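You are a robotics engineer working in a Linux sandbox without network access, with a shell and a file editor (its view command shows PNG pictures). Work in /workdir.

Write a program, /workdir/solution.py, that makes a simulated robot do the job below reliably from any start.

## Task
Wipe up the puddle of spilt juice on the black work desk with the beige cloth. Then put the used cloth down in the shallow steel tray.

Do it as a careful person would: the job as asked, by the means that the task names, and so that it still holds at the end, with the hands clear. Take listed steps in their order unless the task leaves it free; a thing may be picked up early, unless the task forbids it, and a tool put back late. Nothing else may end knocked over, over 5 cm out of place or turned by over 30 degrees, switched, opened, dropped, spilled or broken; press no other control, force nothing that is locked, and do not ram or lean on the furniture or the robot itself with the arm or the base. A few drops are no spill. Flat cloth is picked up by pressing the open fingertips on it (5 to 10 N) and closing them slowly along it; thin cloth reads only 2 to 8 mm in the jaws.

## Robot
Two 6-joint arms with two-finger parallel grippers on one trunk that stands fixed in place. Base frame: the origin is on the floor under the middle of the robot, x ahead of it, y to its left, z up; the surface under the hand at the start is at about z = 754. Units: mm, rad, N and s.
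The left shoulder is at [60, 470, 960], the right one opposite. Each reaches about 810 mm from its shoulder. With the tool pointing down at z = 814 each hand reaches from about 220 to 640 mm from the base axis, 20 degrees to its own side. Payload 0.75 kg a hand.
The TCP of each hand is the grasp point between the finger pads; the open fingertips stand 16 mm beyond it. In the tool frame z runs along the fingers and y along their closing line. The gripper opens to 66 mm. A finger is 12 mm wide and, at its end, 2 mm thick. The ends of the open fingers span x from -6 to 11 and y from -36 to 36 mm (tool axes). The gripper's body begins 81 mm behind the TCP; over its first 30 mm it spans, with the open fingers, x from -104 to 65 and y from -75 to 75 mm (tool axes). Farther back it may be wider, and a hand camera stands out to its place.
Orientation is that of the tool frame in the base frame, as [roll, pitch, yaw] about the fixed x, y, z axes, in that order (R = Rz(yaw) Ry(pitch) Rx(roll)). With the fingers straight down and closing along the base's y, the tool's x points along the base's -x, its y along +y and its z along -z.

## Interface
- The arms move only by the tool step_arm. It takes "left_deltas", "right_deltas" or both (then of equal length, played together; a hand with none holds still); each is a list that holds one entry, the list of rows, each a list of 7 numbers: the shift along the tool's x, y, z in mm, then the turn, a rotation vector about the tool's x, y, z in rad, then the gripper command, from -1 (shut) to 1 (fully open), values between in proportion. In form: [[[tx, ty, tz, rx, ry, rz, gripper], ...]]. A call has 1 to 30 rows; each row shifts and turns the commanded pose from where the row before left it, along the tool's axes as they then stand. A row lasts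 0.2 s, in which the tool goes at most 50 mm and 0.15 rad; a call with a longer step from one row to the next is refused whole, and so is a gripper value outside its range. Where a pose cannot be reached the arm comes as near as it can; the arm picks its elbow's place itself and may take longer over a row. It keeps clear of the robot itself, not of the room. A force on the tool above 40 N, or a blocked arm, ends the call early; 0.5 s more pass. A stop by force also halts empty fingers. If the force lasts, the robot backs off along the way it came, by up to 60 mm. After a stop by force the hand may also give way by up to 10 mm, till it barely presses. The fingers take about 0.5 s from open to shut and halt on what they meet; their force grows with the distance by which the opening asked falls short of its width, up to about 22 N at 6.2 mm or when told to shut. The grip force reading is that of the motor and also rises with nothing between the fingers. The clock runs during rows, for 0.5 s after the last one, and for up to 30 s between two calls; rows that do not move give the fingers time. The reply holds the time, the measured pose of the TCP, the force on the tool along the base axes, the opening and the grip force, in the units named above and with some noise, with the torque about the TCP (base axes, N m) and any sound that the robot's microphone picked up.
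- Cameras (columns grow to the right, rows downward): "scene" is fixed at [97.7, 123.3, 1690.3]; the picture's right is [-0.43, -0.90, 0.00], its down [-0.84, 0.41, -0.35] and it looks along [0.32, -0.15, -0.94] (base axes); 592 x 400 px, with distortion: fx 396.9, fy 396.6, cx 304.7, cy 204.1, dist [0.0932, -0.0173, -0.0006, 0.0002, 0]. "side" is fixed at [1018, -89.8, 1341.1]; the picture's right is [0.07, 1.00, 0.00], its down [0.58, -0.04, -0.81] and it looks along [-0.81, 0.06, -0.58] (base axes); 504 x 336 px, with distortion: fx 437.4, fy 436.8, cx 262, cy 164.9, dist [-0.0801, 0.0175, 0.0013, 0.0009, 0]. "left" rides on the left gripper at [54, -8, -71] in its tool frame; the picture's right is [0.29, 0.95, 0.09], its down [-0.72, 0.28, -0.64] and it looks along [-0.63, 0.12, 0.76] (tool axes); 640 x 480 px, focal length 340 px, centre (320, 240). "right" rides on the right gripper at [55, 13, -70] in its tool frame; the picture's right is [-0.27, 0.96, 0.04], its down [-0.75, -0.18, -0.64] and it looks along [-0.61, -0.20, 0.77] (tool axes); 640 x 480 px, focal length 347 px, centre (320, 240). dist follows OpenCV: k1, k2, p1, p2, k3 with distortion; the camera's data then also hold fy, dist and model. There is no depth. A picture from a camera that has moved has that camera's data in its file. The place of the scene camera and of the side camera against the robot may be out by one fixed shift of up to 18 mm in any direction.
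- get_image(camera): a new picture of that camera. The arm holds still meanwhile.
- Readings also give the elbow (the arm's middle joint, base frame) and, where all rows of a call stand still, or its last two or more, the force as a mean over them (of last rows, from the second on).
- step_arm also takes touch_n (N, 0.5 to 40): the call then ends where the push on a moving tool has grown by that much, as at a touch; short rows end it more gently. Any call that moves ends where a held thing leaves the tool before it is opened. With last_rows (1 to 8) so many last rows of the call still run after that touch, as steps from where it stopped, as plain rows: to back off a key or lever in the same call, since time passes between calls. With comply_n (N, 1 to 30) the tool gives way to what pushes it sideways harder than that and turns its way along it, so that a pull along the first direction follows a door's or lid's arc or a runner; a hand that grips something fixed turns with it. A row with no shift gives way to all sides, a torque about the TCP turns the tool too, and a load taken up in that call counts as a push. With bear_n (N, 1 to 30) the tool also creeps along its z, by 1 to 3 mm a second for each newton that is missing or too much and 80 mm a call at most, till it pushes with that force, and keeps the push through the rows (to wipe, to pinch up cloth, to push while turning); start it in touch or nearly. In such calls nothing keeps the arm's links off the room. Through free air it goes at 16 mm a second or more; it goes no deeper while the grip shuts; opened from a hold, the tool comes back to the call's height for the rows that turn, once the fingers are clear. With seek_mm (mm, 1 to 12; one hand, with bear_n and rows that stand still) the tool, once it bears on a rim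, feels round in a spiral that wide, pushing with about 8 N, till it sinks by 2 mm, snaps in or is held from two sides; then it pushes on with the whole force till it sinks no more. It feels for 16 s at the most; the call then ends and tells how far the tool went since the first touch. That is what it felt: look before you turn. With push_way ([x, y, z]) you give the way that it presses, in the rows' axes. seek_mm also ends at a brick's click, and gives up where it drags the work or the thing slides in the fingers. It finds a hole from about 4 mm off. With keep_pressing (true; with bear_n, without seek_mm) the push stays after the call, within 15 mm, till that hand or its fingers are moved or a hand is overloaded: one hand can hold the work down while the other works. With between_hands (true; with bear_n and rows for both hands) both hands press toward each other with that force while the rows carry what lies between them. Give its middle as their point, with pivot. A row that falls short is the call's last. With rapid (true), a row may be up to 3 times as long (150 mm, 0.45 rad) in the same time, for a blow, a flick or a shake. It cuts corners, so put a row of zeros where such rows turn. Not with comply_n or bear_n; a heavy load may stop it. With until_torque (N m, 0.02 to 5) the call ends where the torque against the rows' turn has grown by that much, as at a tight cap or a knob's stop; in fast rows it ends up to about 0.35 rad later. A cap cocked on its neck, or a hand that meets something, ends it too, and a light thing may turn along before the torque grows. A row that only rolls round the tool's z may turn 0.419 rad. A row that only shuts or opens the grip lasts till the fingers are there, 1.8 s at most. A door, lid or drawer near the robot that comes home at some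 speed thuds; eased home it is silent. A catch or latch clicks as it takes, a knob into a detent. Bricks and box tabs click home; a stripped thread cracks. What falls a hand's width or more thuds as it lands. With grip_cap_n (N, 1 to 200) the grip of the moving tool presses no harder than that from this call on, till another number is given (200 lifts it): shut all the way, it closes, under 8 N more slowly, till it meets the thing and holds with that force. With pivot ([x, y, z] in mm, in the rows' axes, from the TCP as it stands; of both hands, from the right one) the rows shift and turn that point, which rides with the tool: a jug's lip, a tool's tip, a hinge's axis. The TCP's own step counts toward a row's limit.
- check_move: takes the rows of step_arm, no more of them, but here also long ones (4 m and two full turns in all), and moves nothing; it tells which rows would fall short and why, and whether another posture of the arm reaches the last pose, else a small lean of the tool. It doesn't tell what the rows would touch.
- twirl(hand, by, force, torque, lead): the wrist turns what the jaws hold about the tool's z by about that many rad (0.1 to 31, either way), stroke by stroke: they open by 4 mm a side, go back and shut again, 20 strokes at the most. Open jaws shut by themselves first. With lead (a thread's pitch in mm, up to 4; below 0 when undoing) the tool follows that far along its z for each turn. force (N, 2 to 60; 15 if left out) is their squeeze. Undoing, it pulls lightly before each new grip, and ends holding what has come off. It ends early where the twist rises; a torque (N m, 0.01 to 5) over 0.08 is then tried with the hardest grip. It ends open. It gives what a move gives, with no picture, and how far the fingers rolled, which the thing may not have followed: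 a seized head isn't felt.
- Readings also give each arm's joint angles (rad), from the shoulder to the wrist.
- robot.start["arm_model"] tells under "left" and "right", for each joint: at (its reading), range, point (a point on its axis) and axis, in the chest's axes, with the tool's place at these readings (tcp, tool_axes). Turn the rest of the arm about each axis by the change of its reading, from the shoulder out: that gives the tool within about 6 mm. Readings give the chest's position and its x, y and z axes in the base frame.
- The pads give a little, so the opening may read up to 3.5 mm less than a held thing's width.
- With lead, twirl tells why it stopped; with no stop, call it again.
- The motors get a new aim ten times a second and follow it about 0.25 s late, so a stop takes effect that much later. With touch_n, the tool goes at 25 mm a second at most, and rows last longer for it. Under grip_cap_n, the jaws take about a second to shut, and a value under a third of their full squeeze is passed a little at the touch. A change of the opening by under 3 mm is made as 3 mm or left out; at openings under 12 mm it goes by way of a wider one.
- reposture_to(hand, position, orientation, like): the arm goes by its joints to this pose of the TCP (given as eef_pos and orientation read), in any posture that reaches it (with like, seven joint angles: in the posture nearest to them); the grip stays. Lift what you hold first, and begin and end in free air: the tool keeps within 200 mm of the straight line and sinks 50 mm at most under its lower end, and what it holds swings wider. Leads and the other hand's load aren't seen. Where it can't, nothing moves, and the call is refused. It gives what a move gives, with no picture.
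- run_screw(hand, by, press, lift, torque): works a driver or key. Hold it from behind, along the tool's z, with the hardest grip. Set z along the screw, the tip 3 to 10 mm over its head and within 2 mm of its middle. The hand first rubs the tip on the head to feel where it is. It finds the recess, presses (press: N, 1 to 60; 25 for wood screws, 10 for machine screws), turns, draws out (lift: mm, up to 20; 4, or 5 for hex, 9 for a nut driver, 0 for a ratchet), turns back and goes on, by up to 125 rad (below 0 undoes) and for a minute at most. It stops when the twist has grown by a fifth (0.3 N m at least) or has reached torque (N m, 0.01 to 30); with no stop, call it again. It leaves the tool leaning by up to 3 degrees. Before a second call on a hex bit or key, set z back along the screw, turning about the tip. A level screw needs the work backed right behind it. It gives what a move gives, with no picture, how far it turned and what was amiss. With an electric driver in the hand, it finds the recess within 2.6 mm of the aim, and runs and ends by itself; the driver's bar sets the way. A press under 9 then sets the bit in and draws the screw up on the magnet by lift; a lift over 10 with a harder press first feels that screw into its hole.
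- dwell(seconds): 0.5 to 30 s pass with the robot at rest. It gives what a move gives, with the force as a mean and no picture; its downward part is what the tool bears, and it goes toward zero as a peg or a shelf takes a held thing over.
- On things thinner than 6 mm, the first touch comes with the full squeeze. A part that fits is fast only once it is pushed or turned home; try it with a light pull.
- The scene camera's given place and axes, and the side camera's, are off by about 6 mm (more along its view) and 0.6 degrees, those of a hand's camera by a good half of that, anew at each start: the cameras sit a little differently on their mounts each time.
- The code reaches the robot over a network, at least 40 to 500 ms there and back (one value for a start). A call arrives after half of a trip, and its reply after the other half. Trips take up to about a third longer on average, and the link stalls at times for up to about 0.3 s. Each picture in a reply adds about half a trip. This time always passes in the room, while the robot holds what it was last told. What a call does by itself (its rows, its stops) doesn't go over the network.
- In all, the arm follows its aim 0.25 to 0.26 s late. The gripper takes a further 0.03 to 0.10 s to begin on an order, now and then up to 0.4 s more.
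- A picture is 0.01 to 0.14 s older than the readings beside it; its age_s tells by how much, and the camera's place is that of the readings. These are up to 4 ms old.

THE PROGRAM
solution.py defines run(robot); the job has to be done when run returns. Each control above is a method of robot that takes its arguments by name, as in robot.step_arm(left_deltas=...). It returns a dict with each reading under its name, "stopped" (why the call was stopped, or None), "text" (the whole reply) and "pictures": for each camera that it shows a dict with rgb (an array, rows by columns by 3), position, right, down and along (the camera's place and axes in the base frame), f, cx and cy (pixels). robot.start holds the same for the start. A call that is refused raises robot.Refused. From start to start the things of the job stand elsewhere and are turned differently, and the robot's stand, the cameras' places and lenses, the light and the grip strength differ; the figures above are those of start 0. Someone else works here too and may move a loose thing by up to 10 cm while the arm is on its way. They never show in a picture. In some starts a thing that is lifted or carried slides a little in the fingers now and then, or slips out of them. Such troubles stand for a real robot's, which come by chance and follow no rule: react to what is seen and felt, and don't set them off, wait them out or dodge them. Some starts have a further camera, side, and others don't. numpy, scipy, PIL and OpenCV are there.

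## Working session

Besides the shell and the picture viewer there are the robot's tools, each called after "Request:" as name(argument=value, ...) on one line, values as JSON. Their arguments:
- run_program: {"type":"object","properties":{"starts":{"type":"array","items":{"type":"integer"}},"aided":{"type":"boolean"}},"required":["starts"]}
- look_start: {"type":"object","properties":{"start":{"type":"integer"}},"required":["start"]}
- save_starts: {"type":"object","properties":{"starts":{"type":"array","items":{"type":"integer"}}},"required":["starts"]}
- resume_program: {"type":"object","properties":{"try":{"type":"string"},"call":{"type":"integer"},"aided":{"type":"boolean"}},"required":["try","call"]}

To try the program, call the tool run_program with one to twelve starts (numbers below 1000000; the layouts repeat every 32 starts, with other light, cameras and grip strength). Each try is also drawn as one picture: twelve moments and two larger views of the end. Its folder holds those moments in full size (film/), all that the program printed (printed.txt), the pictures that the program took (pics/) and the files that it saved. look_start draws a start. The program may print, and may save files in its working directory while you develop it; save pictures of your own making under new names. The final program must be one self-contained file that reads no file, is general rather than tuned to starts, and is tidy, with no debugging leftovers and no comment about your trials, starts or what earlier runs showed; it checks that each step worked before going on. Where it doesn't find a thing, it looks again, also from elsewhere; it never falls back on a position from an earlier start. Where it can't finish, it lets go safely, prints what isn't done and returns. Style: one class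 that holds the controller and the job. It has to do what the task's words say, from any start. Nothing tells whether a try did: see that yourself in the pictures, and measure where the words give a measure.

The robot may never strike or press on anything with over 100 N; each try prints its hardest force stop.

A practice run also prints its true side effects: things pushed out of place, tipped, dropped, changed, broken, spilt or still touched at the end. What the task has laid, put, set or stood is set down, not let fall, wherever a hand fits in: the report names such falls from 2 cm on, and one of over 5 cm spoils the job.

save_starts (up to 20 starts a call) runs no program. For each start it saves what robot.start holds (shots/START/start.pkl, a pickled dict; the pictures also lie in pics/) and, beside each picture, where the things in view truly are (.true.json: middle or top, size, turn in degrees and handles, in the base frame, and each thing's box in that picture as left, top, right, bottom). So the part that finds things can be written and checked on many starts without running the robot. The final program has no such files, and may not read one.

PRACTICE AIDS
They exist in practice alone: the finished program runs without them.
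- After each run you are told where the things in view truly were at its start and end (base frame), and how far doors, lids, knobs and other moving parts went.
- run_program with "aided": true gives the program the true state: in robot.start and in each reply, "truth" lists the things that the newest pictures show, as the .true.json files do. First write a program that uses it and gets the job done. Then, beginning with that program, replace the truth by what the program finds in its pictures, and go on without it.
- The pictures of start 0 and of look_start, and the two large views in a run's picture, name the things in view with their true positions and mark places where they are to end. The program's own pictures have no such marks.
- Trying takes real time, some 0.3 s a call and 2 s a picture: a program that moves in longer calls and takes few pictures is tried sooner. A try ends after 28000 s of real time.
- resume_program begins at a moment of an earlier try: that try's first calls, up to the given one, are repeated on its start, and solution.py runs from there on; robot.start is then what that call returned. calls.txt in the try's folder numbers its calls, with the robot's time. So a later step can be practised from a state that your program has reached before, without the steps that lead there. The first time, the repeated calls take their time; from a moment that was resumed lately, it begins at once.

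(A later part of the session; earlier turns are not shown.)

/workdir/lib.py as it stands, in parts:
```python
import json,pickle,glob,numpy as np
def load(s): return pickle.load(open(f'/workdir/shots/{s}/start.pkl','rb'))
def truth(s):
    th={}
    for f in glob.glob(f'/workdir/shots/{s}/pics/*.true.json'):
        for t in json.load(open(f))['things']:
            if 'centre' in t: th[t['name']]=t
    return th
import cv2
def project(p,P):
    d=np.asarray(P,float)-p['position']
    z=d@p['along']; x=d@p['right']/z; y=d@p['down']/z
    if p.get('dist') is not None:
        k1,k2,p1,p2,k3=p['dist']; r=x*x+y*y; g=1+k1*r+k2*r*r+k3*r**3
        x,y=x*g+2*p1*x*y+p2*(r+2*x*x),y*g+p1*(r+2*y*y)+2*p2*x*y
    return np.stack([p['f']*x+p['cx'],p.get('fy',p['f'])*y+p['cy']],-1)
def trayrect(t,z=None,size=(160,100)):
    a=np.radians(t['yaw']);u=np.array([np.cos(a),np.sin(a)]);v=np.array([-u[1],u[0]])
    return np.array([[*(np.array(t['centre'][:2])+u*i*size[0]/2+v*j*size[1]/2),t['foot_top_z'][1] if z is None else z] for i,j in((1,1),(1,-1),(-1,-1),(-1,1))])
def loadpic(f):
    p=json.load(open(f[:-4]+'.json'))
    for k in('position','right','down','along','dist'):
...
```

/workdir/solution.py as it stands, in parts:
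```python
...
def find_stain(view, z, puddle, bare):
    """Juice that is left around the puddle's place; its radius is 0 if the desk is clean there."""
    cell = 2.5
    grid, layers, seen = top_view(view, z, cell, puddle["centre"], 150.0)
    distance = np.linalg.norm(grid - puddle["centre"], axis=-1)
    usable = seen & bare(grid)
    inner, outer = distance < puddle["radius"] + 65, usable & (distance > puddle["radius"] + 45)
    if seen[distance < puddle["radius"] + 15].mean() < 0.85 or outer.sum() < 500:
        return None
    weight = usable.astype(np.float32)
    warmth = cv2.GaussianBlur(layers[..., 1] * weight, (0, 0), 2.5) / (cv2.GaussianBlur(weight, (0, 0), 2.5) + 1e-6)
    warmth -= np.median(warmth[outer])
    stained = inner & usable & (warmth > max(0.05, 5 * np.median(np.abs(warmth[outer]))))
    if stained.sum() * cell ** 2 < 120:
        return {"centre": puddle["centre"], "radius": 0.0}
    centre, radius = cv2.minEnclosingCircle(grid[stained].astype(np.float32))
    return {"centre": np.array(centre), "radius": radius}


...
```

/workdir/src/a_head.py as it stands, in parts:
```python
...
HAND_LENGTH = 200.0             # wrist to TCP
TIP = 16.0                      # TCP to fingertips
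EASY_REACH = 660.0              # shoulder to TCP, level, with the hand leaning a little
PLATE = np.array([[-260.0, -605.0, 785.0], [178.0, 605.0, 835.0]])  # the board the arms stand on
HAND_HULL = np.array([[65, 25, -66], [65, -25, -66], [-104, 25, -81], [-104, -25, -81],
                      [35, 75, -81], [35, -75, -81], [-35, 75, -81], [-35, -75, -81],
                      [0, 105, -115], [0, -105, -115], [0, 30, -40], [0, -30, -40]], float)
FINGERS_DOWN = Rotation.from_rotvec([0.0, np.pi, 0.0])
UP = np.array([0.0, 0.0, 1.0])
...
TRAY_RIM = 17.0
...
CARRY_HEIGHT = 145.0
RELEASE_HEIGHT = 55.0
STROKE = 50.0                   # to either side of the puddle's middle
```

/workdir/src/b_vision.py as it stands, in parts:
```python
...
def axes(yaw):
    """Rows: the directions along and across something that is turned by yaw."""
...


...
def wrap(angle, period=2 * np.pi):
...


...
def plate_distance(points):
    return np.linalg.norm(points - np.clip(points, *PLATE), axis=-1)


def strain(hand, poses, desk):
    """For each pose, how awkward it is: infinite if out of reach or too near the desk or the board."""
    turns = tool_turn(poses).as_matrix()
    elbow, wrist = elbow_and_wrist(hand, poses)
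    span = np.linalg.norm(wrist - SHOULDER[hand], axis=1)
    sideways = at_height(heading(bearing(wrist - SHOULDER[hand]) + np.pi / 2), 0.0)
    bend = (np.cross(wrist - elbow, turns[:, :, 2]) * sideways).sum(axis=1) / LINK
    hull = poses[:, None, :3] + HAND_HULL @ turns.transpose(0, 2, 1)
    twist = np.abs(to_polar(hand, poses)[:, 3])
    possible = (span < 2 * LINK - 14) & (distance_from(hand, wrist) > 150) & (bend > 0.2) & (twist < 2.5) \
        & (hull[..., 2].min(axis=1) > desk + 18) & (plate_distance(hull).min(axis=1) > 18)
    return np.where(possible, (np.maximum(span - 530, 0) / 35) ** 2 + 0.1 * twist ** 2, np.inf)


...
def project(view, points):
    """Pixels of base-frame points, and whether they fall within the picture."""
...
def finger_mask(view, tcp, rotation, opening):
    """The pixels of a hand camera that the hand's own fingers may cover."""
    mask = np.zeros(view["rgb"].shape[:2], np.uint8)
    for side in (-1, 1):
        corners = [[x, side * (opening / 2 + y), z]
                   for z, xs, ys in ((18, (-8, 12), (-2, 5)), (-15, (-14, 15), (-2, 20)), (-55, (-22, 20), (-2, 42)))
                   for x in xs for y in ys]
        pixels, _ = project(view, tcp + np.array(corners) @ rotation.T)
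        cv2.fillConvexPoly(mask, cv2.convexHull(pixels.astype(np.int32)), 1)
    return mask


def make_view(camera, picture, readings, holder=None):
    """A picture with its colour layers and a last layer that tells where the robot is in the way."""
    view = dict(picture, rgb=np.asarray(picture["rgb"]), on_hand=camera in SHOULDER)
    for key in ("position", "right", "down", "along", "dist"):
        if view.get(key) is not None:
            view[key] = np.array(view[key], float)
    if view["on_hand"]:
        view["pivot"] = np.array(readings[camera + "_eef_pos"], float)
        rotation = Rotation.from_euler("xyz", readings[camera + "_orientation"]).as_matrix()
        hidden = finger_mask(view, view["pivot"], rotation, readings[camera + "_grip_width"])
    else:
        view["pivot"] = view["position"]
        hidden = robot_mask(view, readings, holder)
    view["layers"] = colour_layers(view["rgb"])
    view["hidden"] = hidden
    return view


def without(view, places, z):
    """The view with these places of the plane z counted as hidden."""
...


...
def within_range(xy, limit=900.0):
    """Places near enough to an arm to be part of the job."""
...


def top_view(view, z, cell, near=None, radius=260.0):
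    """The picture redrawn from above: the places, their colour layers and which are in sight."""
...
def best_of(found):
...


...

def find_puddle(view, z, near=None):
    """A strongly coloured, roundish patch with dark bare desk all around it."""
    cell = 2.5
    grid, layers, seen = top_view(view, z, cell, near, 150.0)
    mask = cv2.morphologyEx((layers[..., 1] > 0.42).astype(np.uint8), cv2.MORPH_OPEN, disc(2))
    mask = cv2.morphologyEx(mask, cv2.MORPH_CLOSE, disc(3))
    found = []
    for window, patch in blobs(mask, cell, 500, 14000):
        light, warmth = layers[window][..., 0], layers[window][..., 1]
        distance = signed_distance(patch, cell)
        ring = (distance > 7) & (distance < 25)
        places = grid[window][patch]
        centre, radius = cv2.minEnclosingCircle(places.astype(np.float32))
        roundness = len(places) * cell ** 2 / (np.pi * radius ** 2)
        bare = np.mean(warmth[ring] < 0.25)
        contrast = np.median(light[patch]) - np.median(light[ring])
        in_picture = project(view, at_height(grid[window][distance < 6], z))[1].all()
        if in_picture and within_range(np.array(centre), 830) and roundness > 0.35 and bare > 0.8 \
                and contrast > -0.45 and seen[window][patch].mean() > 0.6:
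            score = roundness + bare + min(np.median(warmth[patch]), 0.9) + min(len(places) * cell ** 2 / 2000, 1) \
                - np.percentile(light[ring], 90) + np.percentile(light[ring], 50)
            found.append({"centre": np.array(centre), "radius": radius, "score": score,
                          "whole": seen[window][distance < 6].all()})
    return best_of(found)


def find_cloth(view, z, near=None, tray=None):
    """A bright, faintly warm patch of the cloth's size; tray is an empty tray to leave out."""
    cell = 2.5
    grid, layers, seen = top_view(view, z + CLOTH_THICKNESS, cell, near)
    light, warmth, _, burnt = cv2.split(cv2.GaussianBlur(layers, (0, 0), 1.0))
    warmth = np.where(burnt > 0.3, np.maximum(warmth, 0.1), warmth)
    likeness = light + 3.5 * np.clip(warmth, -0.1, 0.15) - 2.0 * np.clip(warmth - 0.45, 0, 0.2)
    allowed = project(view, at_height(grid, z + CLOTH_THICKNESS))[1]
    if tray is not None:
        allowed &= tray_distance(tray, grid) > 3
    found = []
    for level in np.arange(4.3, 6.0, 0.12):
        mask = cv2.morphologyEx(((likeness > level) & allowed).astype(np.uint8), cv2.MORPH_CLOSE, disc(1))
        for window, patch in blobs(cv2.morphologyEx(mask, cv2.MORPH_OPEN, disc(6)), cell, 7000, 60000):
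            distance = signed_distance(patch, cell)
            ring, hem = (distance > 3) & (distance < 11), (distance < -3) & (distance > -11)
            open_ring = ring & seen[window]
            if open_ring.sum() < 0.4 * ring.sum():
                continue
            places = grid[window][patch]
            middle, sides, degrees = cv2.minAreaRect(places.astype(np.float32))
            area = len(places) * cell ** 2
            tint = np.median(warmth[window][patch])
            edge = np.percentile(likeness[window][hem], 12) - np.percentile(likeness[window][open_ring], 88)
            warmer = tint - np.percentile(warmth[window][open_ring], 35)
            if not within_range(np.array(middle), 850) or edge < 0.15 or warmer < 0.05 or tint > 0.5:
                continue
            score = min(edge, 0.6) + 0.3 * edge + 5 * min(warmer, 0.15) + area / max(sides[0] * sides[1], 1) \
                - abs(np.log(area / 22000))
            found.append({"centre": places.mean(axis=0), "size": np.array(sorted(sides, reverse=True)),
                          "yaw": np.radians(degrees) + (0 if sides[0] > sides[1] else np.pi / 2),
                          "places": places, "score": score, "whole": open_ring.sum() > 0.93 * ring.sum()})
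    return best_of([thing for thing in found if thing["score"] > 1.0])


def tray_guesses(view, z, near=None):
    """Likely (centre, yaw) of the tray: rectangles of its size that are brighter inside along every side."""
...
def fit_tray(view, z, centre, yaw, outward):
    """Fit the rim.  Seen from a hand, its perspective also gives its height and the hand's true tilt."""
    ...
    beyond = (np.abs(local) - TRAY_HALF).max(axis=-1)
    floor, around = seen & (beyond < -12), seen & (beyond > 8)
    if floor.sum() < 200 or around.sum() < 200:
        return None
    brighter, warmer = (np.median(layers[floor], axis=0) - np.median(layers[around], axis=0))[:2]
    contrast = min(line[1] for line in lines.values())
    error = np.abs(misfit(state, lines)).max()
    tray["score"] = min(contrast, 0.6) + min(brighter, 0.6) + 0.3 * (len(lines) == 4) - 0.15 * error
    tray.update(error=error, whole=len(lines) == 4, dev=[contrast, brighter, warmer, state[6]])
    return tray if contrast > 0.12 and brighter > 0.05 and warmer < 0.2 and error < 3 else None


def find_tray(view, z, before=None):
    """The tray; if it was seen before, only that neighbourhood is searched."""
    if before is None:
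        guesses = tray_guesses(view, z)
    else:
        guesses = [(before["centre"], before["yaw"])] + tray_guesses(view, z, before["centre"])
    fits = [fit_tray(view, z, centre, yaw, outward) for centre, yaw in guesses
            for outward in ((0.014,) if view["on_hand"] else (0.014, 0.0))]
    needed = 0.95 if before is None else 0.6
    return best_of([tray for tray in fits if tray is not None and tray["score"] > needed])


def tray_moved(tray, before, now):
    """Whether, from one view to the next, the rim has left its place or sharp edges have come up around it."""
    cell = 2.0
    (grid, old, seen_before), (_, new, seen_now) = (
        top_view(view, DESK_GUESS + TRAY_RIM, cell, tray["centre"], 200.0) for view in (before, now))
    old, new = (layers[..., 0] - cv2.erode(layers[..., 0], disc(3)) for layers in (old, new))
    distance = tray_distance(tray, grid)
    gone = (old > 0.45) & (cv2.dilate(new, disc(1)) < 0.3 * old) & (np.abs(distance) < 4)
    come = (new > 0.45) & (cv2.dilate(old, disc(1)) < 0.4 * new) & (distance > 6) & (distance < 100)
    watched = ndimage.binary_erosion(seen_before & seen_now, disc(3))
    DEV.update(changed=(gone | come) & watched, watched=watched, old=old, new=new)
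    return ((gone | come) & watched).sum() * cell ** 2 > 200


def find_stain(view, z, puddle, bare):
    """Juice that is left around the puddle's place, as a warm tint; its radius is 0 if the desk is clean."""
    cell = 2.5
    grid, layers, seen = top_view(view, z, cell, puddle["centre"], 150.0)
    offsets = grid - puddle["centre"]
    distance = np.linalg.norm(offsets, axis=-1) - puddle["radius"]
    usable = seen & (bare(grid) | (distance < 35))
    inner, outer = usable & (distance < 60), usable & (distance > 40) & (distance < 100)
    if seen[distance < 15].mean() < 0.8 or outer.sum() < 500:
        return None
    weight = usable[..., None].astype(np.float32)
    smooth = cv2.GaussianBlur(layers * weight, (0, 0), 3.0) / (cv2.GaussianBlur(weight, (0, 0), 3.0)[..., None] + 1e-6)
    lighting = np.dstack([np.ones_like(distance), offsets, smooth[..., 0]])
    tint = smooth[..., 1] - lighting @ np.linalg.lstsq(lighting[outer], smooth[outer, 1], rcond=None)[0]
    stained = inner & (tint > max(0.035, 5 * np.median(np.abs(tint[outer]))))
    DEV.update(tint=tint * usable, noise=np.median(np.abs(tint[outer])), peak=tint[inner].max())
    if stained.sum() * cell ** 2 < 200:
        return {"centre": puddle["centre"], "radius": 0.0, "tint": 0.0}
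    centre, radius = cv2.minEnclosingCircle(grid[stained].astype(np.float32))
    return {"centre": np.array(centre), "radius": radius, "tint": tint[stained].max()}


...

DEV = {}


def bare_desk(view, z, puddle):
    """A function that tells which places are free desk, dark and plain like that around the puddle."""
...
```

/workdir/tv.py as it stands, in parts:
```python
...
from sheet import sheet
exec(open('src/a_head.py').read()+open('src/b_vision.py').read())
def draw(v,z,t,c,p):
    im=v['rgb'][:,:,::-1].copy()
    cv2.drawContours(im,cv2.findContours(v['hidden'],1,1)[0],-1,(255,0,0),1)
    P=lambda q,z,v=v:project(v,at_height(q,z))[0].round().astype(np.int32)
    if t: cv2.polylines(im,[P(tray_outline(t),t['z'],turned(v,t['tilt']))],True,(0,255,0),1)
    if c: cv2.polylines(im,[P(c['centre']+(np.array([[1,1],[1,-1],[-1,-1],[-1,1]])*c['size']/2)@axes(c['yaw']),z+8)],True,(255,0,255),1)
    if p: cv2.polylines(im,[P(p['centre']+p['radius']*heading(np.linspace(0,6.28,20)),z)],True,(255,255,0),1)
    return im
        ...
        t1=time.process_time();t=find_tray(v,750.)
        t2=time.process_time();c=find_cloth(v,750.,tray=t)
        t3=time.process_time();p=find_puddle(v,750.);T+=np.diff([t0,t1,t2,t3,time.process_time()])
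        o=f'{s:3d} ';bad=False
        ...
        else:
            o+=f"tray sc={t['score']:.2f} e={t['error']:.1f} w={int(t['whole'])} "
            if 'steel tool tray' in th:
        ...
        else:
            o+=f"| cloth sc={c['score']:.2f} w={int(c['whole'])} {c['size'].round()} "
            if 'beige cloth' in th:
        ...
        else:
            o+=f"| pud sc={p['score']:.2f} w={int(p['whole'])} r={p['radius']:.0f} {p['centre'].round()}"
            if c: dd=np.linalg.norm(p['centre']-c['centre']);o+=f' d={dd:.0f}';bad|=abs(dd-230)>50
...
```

```bash
cd /workdir && python3 - <<'E'
s=open('src/b_vision.py').read()
def rep(a,b,n=1):
    global s
    assert s.count(a)>=1,a
    s=s.replace(a,b)
rep('''    return np.linalg.norm(points - np.clip(points, *PLATE), axis=-1)''','''    """Distance from the board, the room under it counted in."""
    return np.linalg.norm(points - np.clip(points, PLATE[0] * [1, 1, 0], PLATE[1]), axis=-1)


def finger_corners(opening, side):
    """Corners, in the tool frame, of a hull around one finger."""
    return np.array([[x, side * (opening / 2 + y), z] for z, xs, ys in FINGER for x in xs for y in ys])''')
rep("def strain(hand, poses, desk):","def strain(hand, poses, desk, opening):")
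rep('''    hull = poses[:, None, :3] + HAND_HULL @ turns.transpose(0, 2, 1)
''','''    corners = np.vstack([HAND_HULL, finger_corners(opening, 1), finger_corners(opening, -1)])
    hull = poses[:, None, :3] + corners @ turns.transpose(0, 2, 1)
''')
rep("(hull[..., 2].min(axis=1) > desk + 18)","(hull[:, :len(HAND_HULL), 2].min(axis=1) > desk + 18)")
rep('''        corners = [[x, side * (opening / 2 + y), z]
                   for z, xs, ys in ((18, (-8, 12), (-2, 5)), (-15, (-14, 15), (-2, 20)), (-55, (-22, 20), (-2, 42)))
                   for x in xs for y in ys]
        pixels, _ = project(view, tcp + np.array(corners) @ rotation.T)
''','''        pixels, _ = project(view, tcp + finger_corners(opening, side) @ rotation.T)
''')
rep('''    """A picture with its colour layers and a last layer that tells where the robot is in the way."""''','''    """A picture with its colour layers and a mask that tells where the robot is in the way."""''')
rep('''def find_puddle(view, z, near=None):
    """A strongly coloured, roundish patch with dark bare desk all around it."""
    cell = 2.5
    grid, layers, seen = top_view(view, z, cell, near, 150.0)''','''def find_puddle(view, z, near):
    """A strongly coloured, roundish patch with dark bare desk all around it; the nearer, the likelier."""
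    cell = 2.5
    grid, layers, seen = top_view(view, z, cell, near, 560.0)''')
rep('''                - np.percentile(light[ring], 90) + np.percentile(light[ring], 50)
            found.append({"centre": np.array(centre), "radius": radius, "score": score,
                          "whole": seen[window][distance < 6].all()})''','''                - np.percentile(light[ring], 90) + np.percentile(light[ring], 50) - np.linalg.norm(centre - near) / 400
            found.append({"centre": np.array(centre), "radius": radius, "score": score})''')
rep('''def find_cloth(view, z, near=None, tray=None):
    """A bright, faintly warm patch of the cloth's size; tray is an empty tray to leave out."""''','''def cloth_patch(view, z, near, tray=None):
    """A bright, faintly warm patch of the cloth's size; if a tray is given, outside that."""''')
rep('''            open_ring = ring & seen[window]
            if open_ring.sum() < 0.4 * ring.sum():
                continue
            places = grid[window][patch]
            middle, sides, degrees = cv2.minAreaRect(places.astype(np.float32))
            area = len(places) * cell ** 2
''','''            open_ring = ring & seen[window]
            places = grid[window][patch]
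            area = len(places) * cell ** 2
            if open_ring.sum() < (0.4 if area > 19000 else 0.74) * ring.sum():
                continue
            middle, sides, degrees = cv2.minAreaRect(places.astype(np.float32))
''')
rep('''            found.append({"centre": places.mean(axis=0), "size": np.array(sorted(sides, reverse=True)),
                          "yaw": np.radians(degrees) + (0 if sides[0] > sides[1] else np.pi / 2),
                          "places": places, "score": score, "whole": open_ring.sum() > 0.93 * ring.sum()})
    return best_of([thing for thing in found if thing["score"] > 1.0])
''','''            found.append({"centre": places.mean(axis=0), "shape": places - places.mean(axis=0), "width": min(sides),
                          "yaw": np.radians(degrees) + (0 if sides[0] > sides[1] else np.pi / 2), "score": score})
    return best_of([thing for thing in found if thing["score"] > 1.0])


def find_cloth(view, z, tray, near=None):
    """The cloth on the desk, or else on the tray, whose glare could be taken for it."""
    cloth = cloth_patch(view, z, near, tray)
    if near is None or (cloth is not None and cloth["score"] > 1.4):
        return cloth
    return cloth_patch(view, z + TRAY_RIM, near)
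''')
rep('''    tray.update(error=error, whole=len(lines) == 4, dev=[contrast, brighter, warmer, state[6]])
    return tray if contrast > 0.12 and brighter > 0.05 and warmer < 0.2 and error < 3 else None''','''    return tray if contrast > 0.12 and brighter > -0.1 and warmer < 0.2 and error < 3 else None''')
a=s.index('def find_tray(');b=s.index('def tray_moved')
s=s[:a]+'''def find_tray(view, z, before=None):
    """The tray.  If it was seen before, only that neighbourhood is searched, and a fainter rim will do there."""
    if before is None:
        guesses = tray_guesses(view, z)
    else:
        guesses = [(before["centre"], before["yaw"])] + tray_guesses(view, z, before["centre"])
    found = []
    for (centre, yaw), outward in itertools.product(guesses, (0.014,) if view["on_hand"] else (0.014, 0.0)):
        tray = fit_tray(view, z, centre, yaw, outward)
        if tray is not None:
            if before is not None and np.linalg.norm(tray["centre"] - before["centre"]) < 40 \\
                    and abs(wrap(tray["yaw"] - before["yaw"], np.pi)) < 0.2:
                tray["score"] += 0.4
            found.append(tray)
    return best_of([tray for tray in found if tray["score"] > 0.95 and within_range(tray["centre"])])


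'''+s[b:]
rep('''    DEV.update(changed=(gone | come) & watched, watched=watched, old=old, new=new)
    return ((gone | come) & watched).sum() * cell ** 2 > 200''','''    return ((gone | come) & watched).sum() * cell ** 2 > 400''')
rep('''    DEV.update(tint=tint * usable, noise=np.median(np.abs(tint[outer])), peak=tint[inner].max())
''','')
rep('''"radius": 0.0, "tint": 0.0}''','''"radius": 0.0}''')
rep(''', "tint": tint[stained].max()}''','}')
rep('''DEV = {}


''','')
open('src/b_vision.py','w').write(s)
s=open('src/a_head.py').read()
rep('''FINGERS_DOWN =''','''FINGER = ((18, (-8, 12), (-2, 5)), (-15, (-14, 15), (-2, 20)), (-55, (-22, 20), (-2, 42)))  # z, x span, y span
FINGERS_DOWN =''')
rep('''TIP = 16.0                      # TCP to fingertips
''','')
rep('''RELEASE_HEIGHT = 55.0
STROKE = 50.0                   # to either side of the puddle's middle''','''RELEASE_HEIGHT = 23.0           # of the cloth's middle
STROKE = 55.0                   # to either side of the puddle's middle
LANES = (0, 15, 15, 0, -15, -15, 0, 15, 0, -15)
FEWEST_WIPES, MOST_WIPES = 2, 6''')
open('src/a_head.py','w').write(s)
s=open('tv.py').read()
rep("P(c['centre']+(np.array([[1,1],[1,-1],[-1,-1],[-1,1]])*c['size']/2)@axes(c['yaw']),z+8)","cv2.convexHull(P(c['centre']+c['shape'],z+8))")
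rep("find_cloth(v,750.,tray=t)","find_cloth(v,750.,t)")
rep("p=find_puddle(v,750.)","p=find_puddle(v,750.,np.mean([x['centre'] for x in (t,c) if x] or [np.array([400.,0])],axis=0))")
rep(" e={t['error']:.1f} w={int(t['whole'])}","")
rep(" w={int(c['whole'])} {c['size'].round()}"," {c['width']:.0f}")
rep(" w={int(p['whole'])}","")
open('tv.py','w').write(s)
E
grep -n TIP src/*.py; python3 tv.py scene | cut -c1-150; python3 tv.py side | cut -c1-150
cat > t13.py <<'E'
exec(open('tv.py').read().split("if __name__")[0])
A=[];B=[]
for s in sorted(int(s) for s in os.listdir('shots')):
    d=load(s);v=make_view('scene',d['pictures']['scene'],d);th=truth(s)
    t=find_tray(v,750.);c=find_cloth(v,750.,t)
    if not(t and c):continue
    m=without(dict(v,hidden=v['hidden']*0),c['centre']+c['shape'],758.)['hidden']
    v['layers'][m>0]=[4,0,0,0]
    a=cloth_patch(v,750.,None,t);b=cloth_patch(v,767.,t['centre'])
    if a:A.append((round(float(a['score']),2),s,round(float(np.linalg.norm(a['centre']-c['centre'])))))
    if b:B.append((round(float(b['score']),2),s,round(float(np.linalg.norm(b['centre']-t['centre'])))))
print(sorted(A)[::-1]);print(sorted(B)[::-1])
E
python3 t13.py
```

```text
  0 NO TRAY | cloth sc=2.35 158 [6. 6.] | pud sc=2.87 r=34 [ 331. -154.] d=236 BAD
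  2 NO TRAY | cloth sc=2.48 148 [-7. 11.] | pud sc=1.97 r=24 [392. -93.] d=235 BAD
 16 tray sc=1.43 [18. -7.] -0.7 | cloth sc=1.02 86 [ 56. 216.] | pud sc=3.02 r=34 [ 437. -128.] d=300 BAD
 18 NO TRAY | cloth sc=2.45 155 [24.  7.] | pud sc=2.95 r=35 [399. -73.] d=235 BAD
 24 tray sc=1.35 [ 2. 23.] -0.2 | cloth sc=1.11 86 [ 54. 244.] | pud sc=2.99 r=34 [430. -97.] d=297 BAD
 31 tray sc=1.42 [-4.  2.] -0.0 | cloth sc=1.15 86 [ 71. 216.] | pud sc=3.03 r=35 [355. -95.] d=301 BAD
 37 tray sc=1.44 [-2.  3.] -1.0 | cloth sc=1.47 85 [ 41. 223.] | pud sc=2.87 r=33 [389. -26.] d=300 BAD
101 tray sc=1.45 [ 2. -6.] -0.2 | cloth sc=2.48 156 [6. 1.] NO PUDDLE BAD
103 NO TRAY | cloth sc=2.39 157 [-7. 14.] | pud sc=2.91 r=34 [338. -43.] d=233 BAD
104 tray sc=1.38 [-5. -6.] -0.2 | cloth sc=2.47 154 [-3. -1.] NO PUDDLE BAD
105 tray sc=1.36 [  3. -23.] 0.4 | cloth sc=2.37 158 [  8. -23.] NO PUDDLE BAD
106 NO TRAY | cloth sc=2.36 157 [23.  9.] | pud sc=2.92 r=35 [ 388. -111.] d=242 BAD
115 tray sc=1.14 [-1. -9.] -0.0 | cloth sc=2.40 152 [-3. -7.] NO PUDDLE BAD
118 NO TRAY | cloth sc=2.35 158 [30. -8.] | pud sc=2.94 r=36 [ 417. -115.] d=242 BAD
120 tray sc=1.35 [-16.  -4.] -0.0 | cloth sc=2.53 152 [-18.  -1.] | pud sc=2.02 r=56 [184.  28.] d=505 BAD
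121 NO TRAY | cloth sc=2.48 152 [ 1. -3.] | pud sc=2.86 r=35 [ 418. -130.] d=235 BAD
123 tray sc=1.45 [ 7. 13.] 0.3 | cloth sc=1.25 87 [ 62. 238.] | pud sc=2.69 r=34 [447. -93.] d=298 BAD
126 tray sc=1.16 [-4. 10.] -0.1 NO CLOTH | pud sc=2.94 r=34 [ 357. -111.] BAD
131 NO TRAY | cloth sc=2.43 155 [ -2. -12.] | pud sc=2.56 r=34 [406. -84.] d=234 BAD
[0.02159702 1.0918198  0.10833919 0.01408808] 19 of 80
  2 NO TRAY | cloth sc=2.39 151 [3. 7.] | pud sc=2.68 r=32 [ 403. -108.] d=229 BAD
  5 NO TRAY | cloth sc=1.55 153 [-12. -11.] | pud sc=2.74 r=34 [ 208. -281.] d=233 BAD
 10 tray sc=1.15 [-15. -16.] -0.2 | cloth sc=1.88 65 [ -275. -1063.] | pud sc=2.21 r=37 [ 362. -133.] d=1150 BAD
 13 NO TRAY | cloth sc=1.87 182 [-9. -8.] NO PUDDLE BAD
 15 tray sc=1.42 [ 3. -3.] -0.5 NO CLOTH | pud sc=2.56 r=33 [ 403. -128.] BAD
 17 tray sc=1.21 [-9. -1.] 0.0 | cloth sc=2.37 152 [-8.  0.] NO PUDDLE BAD
 26 tray sc=1.06 [ 5. -7.] -0.7 | cloth sc=1.72 54 [ -135. -1100.] | pud sc=2.21 r=33 [349. -78.] d=1173 BAD
 28 tray sc=1.08 [ 6. 10.] 0.7 | cloth sc=1.94 56 [ -216. -1054.] | pud sc=2.48 r=34 [338. -67.] d=1164 BAD
 35 tray sc=1.34 [ 2. -3.] -0.4 NO CLOTH | pud sc=2.63 r=36 [411. -75.] BAD
 46 tray sc=1.33 [2. 9.] 0.1 | cloth sc=2.12 72 [-466.  402.] | pud sc=2.56 r=35 [437. -54.] d=402 BAD
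 72 tray sc=1.23 [1. 2.] -0.3 | cloth sc=1.93 51 [ -154. -1104.] | pud sc=2.34 r=40 [ 379. -878.] d=352 BAD
101 tray sc=1.26 [-17.  -6.] -0.6 | cloth sc=1.99 178 [-22. -11.] NO PUDDLE BAD
104 NO TRAY | cloth sc=2.08 157 [ 4. -4.] | pud sc=2.78 r=34 [411. -37.] d=235 BAD
105 tray sc=1.31 [-7. -6.] 0.4 | cloth sc=1.89 175 [-330. -140.] | pud sc=3.31 r=35 [ 358. -141.] d=277 BAD
106 tray sc=1.36 [ -0. -15.] -0.1 | cloth sc=1.80 148 [-332. -180.] | pud sc=3.34 r=37 [ 377. -128.] d=298 BAD
107 NO TRAY | cloth sc=1.52 177 [  4. -16.] | pud sc=2.59 r=35 [412. -62.] d=241 BAD
110 NO TRAY | cloth sc=1.67 178 [-6. -9.] | pud sc=2.66 r=34 [426. -63.] d=240 BAD
112 NO TRAY | cloth sc=2.01 155 [ 3. -5.] | pud sc=2.85 r=35 [ 432. -132.] d=226 BAD
115 tray sc=1.37 [-12.  -4.] -0.2 | cloth sc=1.11 100 [-367. -774.] | pud sc=2.55 r=35 [419. -65.] d=874 BAD
116 NO TRAY | cloth sc=1.91 157 [0. 4.] | pud sc=2.89 r=36 [ 517. -169.] d=234 BAD
117 tray sc=1.09 [-7. -4.] -0.3 | cloth sc=1.95 178 [ -8. -12.] NO PUDDLE BAD
118 tray sc=1.44 [ 6. -7.] 0.1 | cloth sc=1.70 80 [-412.  -17.] | pud sc=3.16 r=34 [ 403. -112.] d=230 BAD
120 tray sc=1.16 [ 2. -5.] -0.1 | cloth sc=2.13 70 [-435.   94.] | pud sc=3.00 r=36 [ 434. -124.] d=224 BAD
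122 NO TRAY | cloth sc=1.57 222 [  54. -209.] | pud sc=0.97 r=23 [ 323. -830.] d=416 BAD
123 tray sc=1.01 [-10.  -2.] -0.2 | cloth sc=1.44 92 [-452.    4.] | pud sc=2.91 r=36 [ 424. -116.] d=238 BAD
125 tray sc=1.46 | cloth sc=1.48 172 [220.  24.] | pud sc=2.78 r=32 [ 472. -667.] d=370 BAD
126 tray sc=1.31 [-2.  1.] -0.5 | cloth sc=1.15 105 [-406. -762.] | pud sc=2.82 r=35 [ 357. -118.] d=890 BAD
127 tray sc=1.10 [-19.  -9.] -0.2 | cloth sc=1.69 53 [ -307. -1029.] | pud sc=2.47 r=34 [ 343. -110.] d=1132 BAD
129 NO TRAY | cloth sc=1.82 163 [-4.  2.] | pud sc=2.98 r=35 [ 345. -157.] d=238 BAD
131 tray sc=1.40 [-10.  -8.] 0.1 | cloth sc=1.49 127 [-522. -998.] | pud sc=2.27 r=41 [ 331. -919.] d=332 BAD
133 tray sc=1.37 | cloth sc=1.99 99 NO PUDDLE BAD
[0.01661205 1.24346238 0.15831599 0.01504136] 31 of 80
[(1.6, 8, 1005), (1.58, 102, 994), (1.45, 132, 217), (1.43, 114, 225), (1.33, 20, 224), (1.27, 14, 231), (1.22, 113, 583), (1.2, 46, 211), (1.18, 10, 234), (1.17, 137, 225), (1.15, 133, 225), (1.15, 40, 594), (1.14, 105, 231), (1.13, 130, 226), (1.13, 127, 224), (1.13, 107, 228), (1.12, 115, 213), (1.11, 22, 229), (1.1, 11, 225), (1.1, 3, 228), (1.08, 112, 221), (1.08, 72, 227), (1.06, 134, 227), (1.06, 110, 229), (1.06, 26, 225), (1.05, 136, 230), (1.04, 120, 225), (1.04, 1, 210), (1.03, 129, 224), (1.03, 101, 223), (1.03, 34, 228), (1.03, 21, 226), (1.02, 135, 233), (1.02, 29, 226), (1.0, 17, 228), (1.0, 15, 228)]
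[(1.77, 12, 3), (1.77, 7, 3), (1.76, 132, 3), (1.73, 11, 2), (1.72, 72, 3), (1.7, 134, 2), (1.7, 40, 1), (1.69, 117, 8), (1.66, 122, 5), (1.63, 127, 3), (1.63, 31, 3), (1.54, 130, 3), (1.5, 30, 241), (1.49, 105, 3), (1.45, 124, 3), (1.43, 23, 2), (1.43, 19, 3), (1.42, 125, 285), (1.42, 34, 4), (1.38, 114, 10), (1.36, 120, 12), (1.36, 26, 212), (1.32, 135, 252), (1.03, 24, 6), (1.02, 111, 2)]
```

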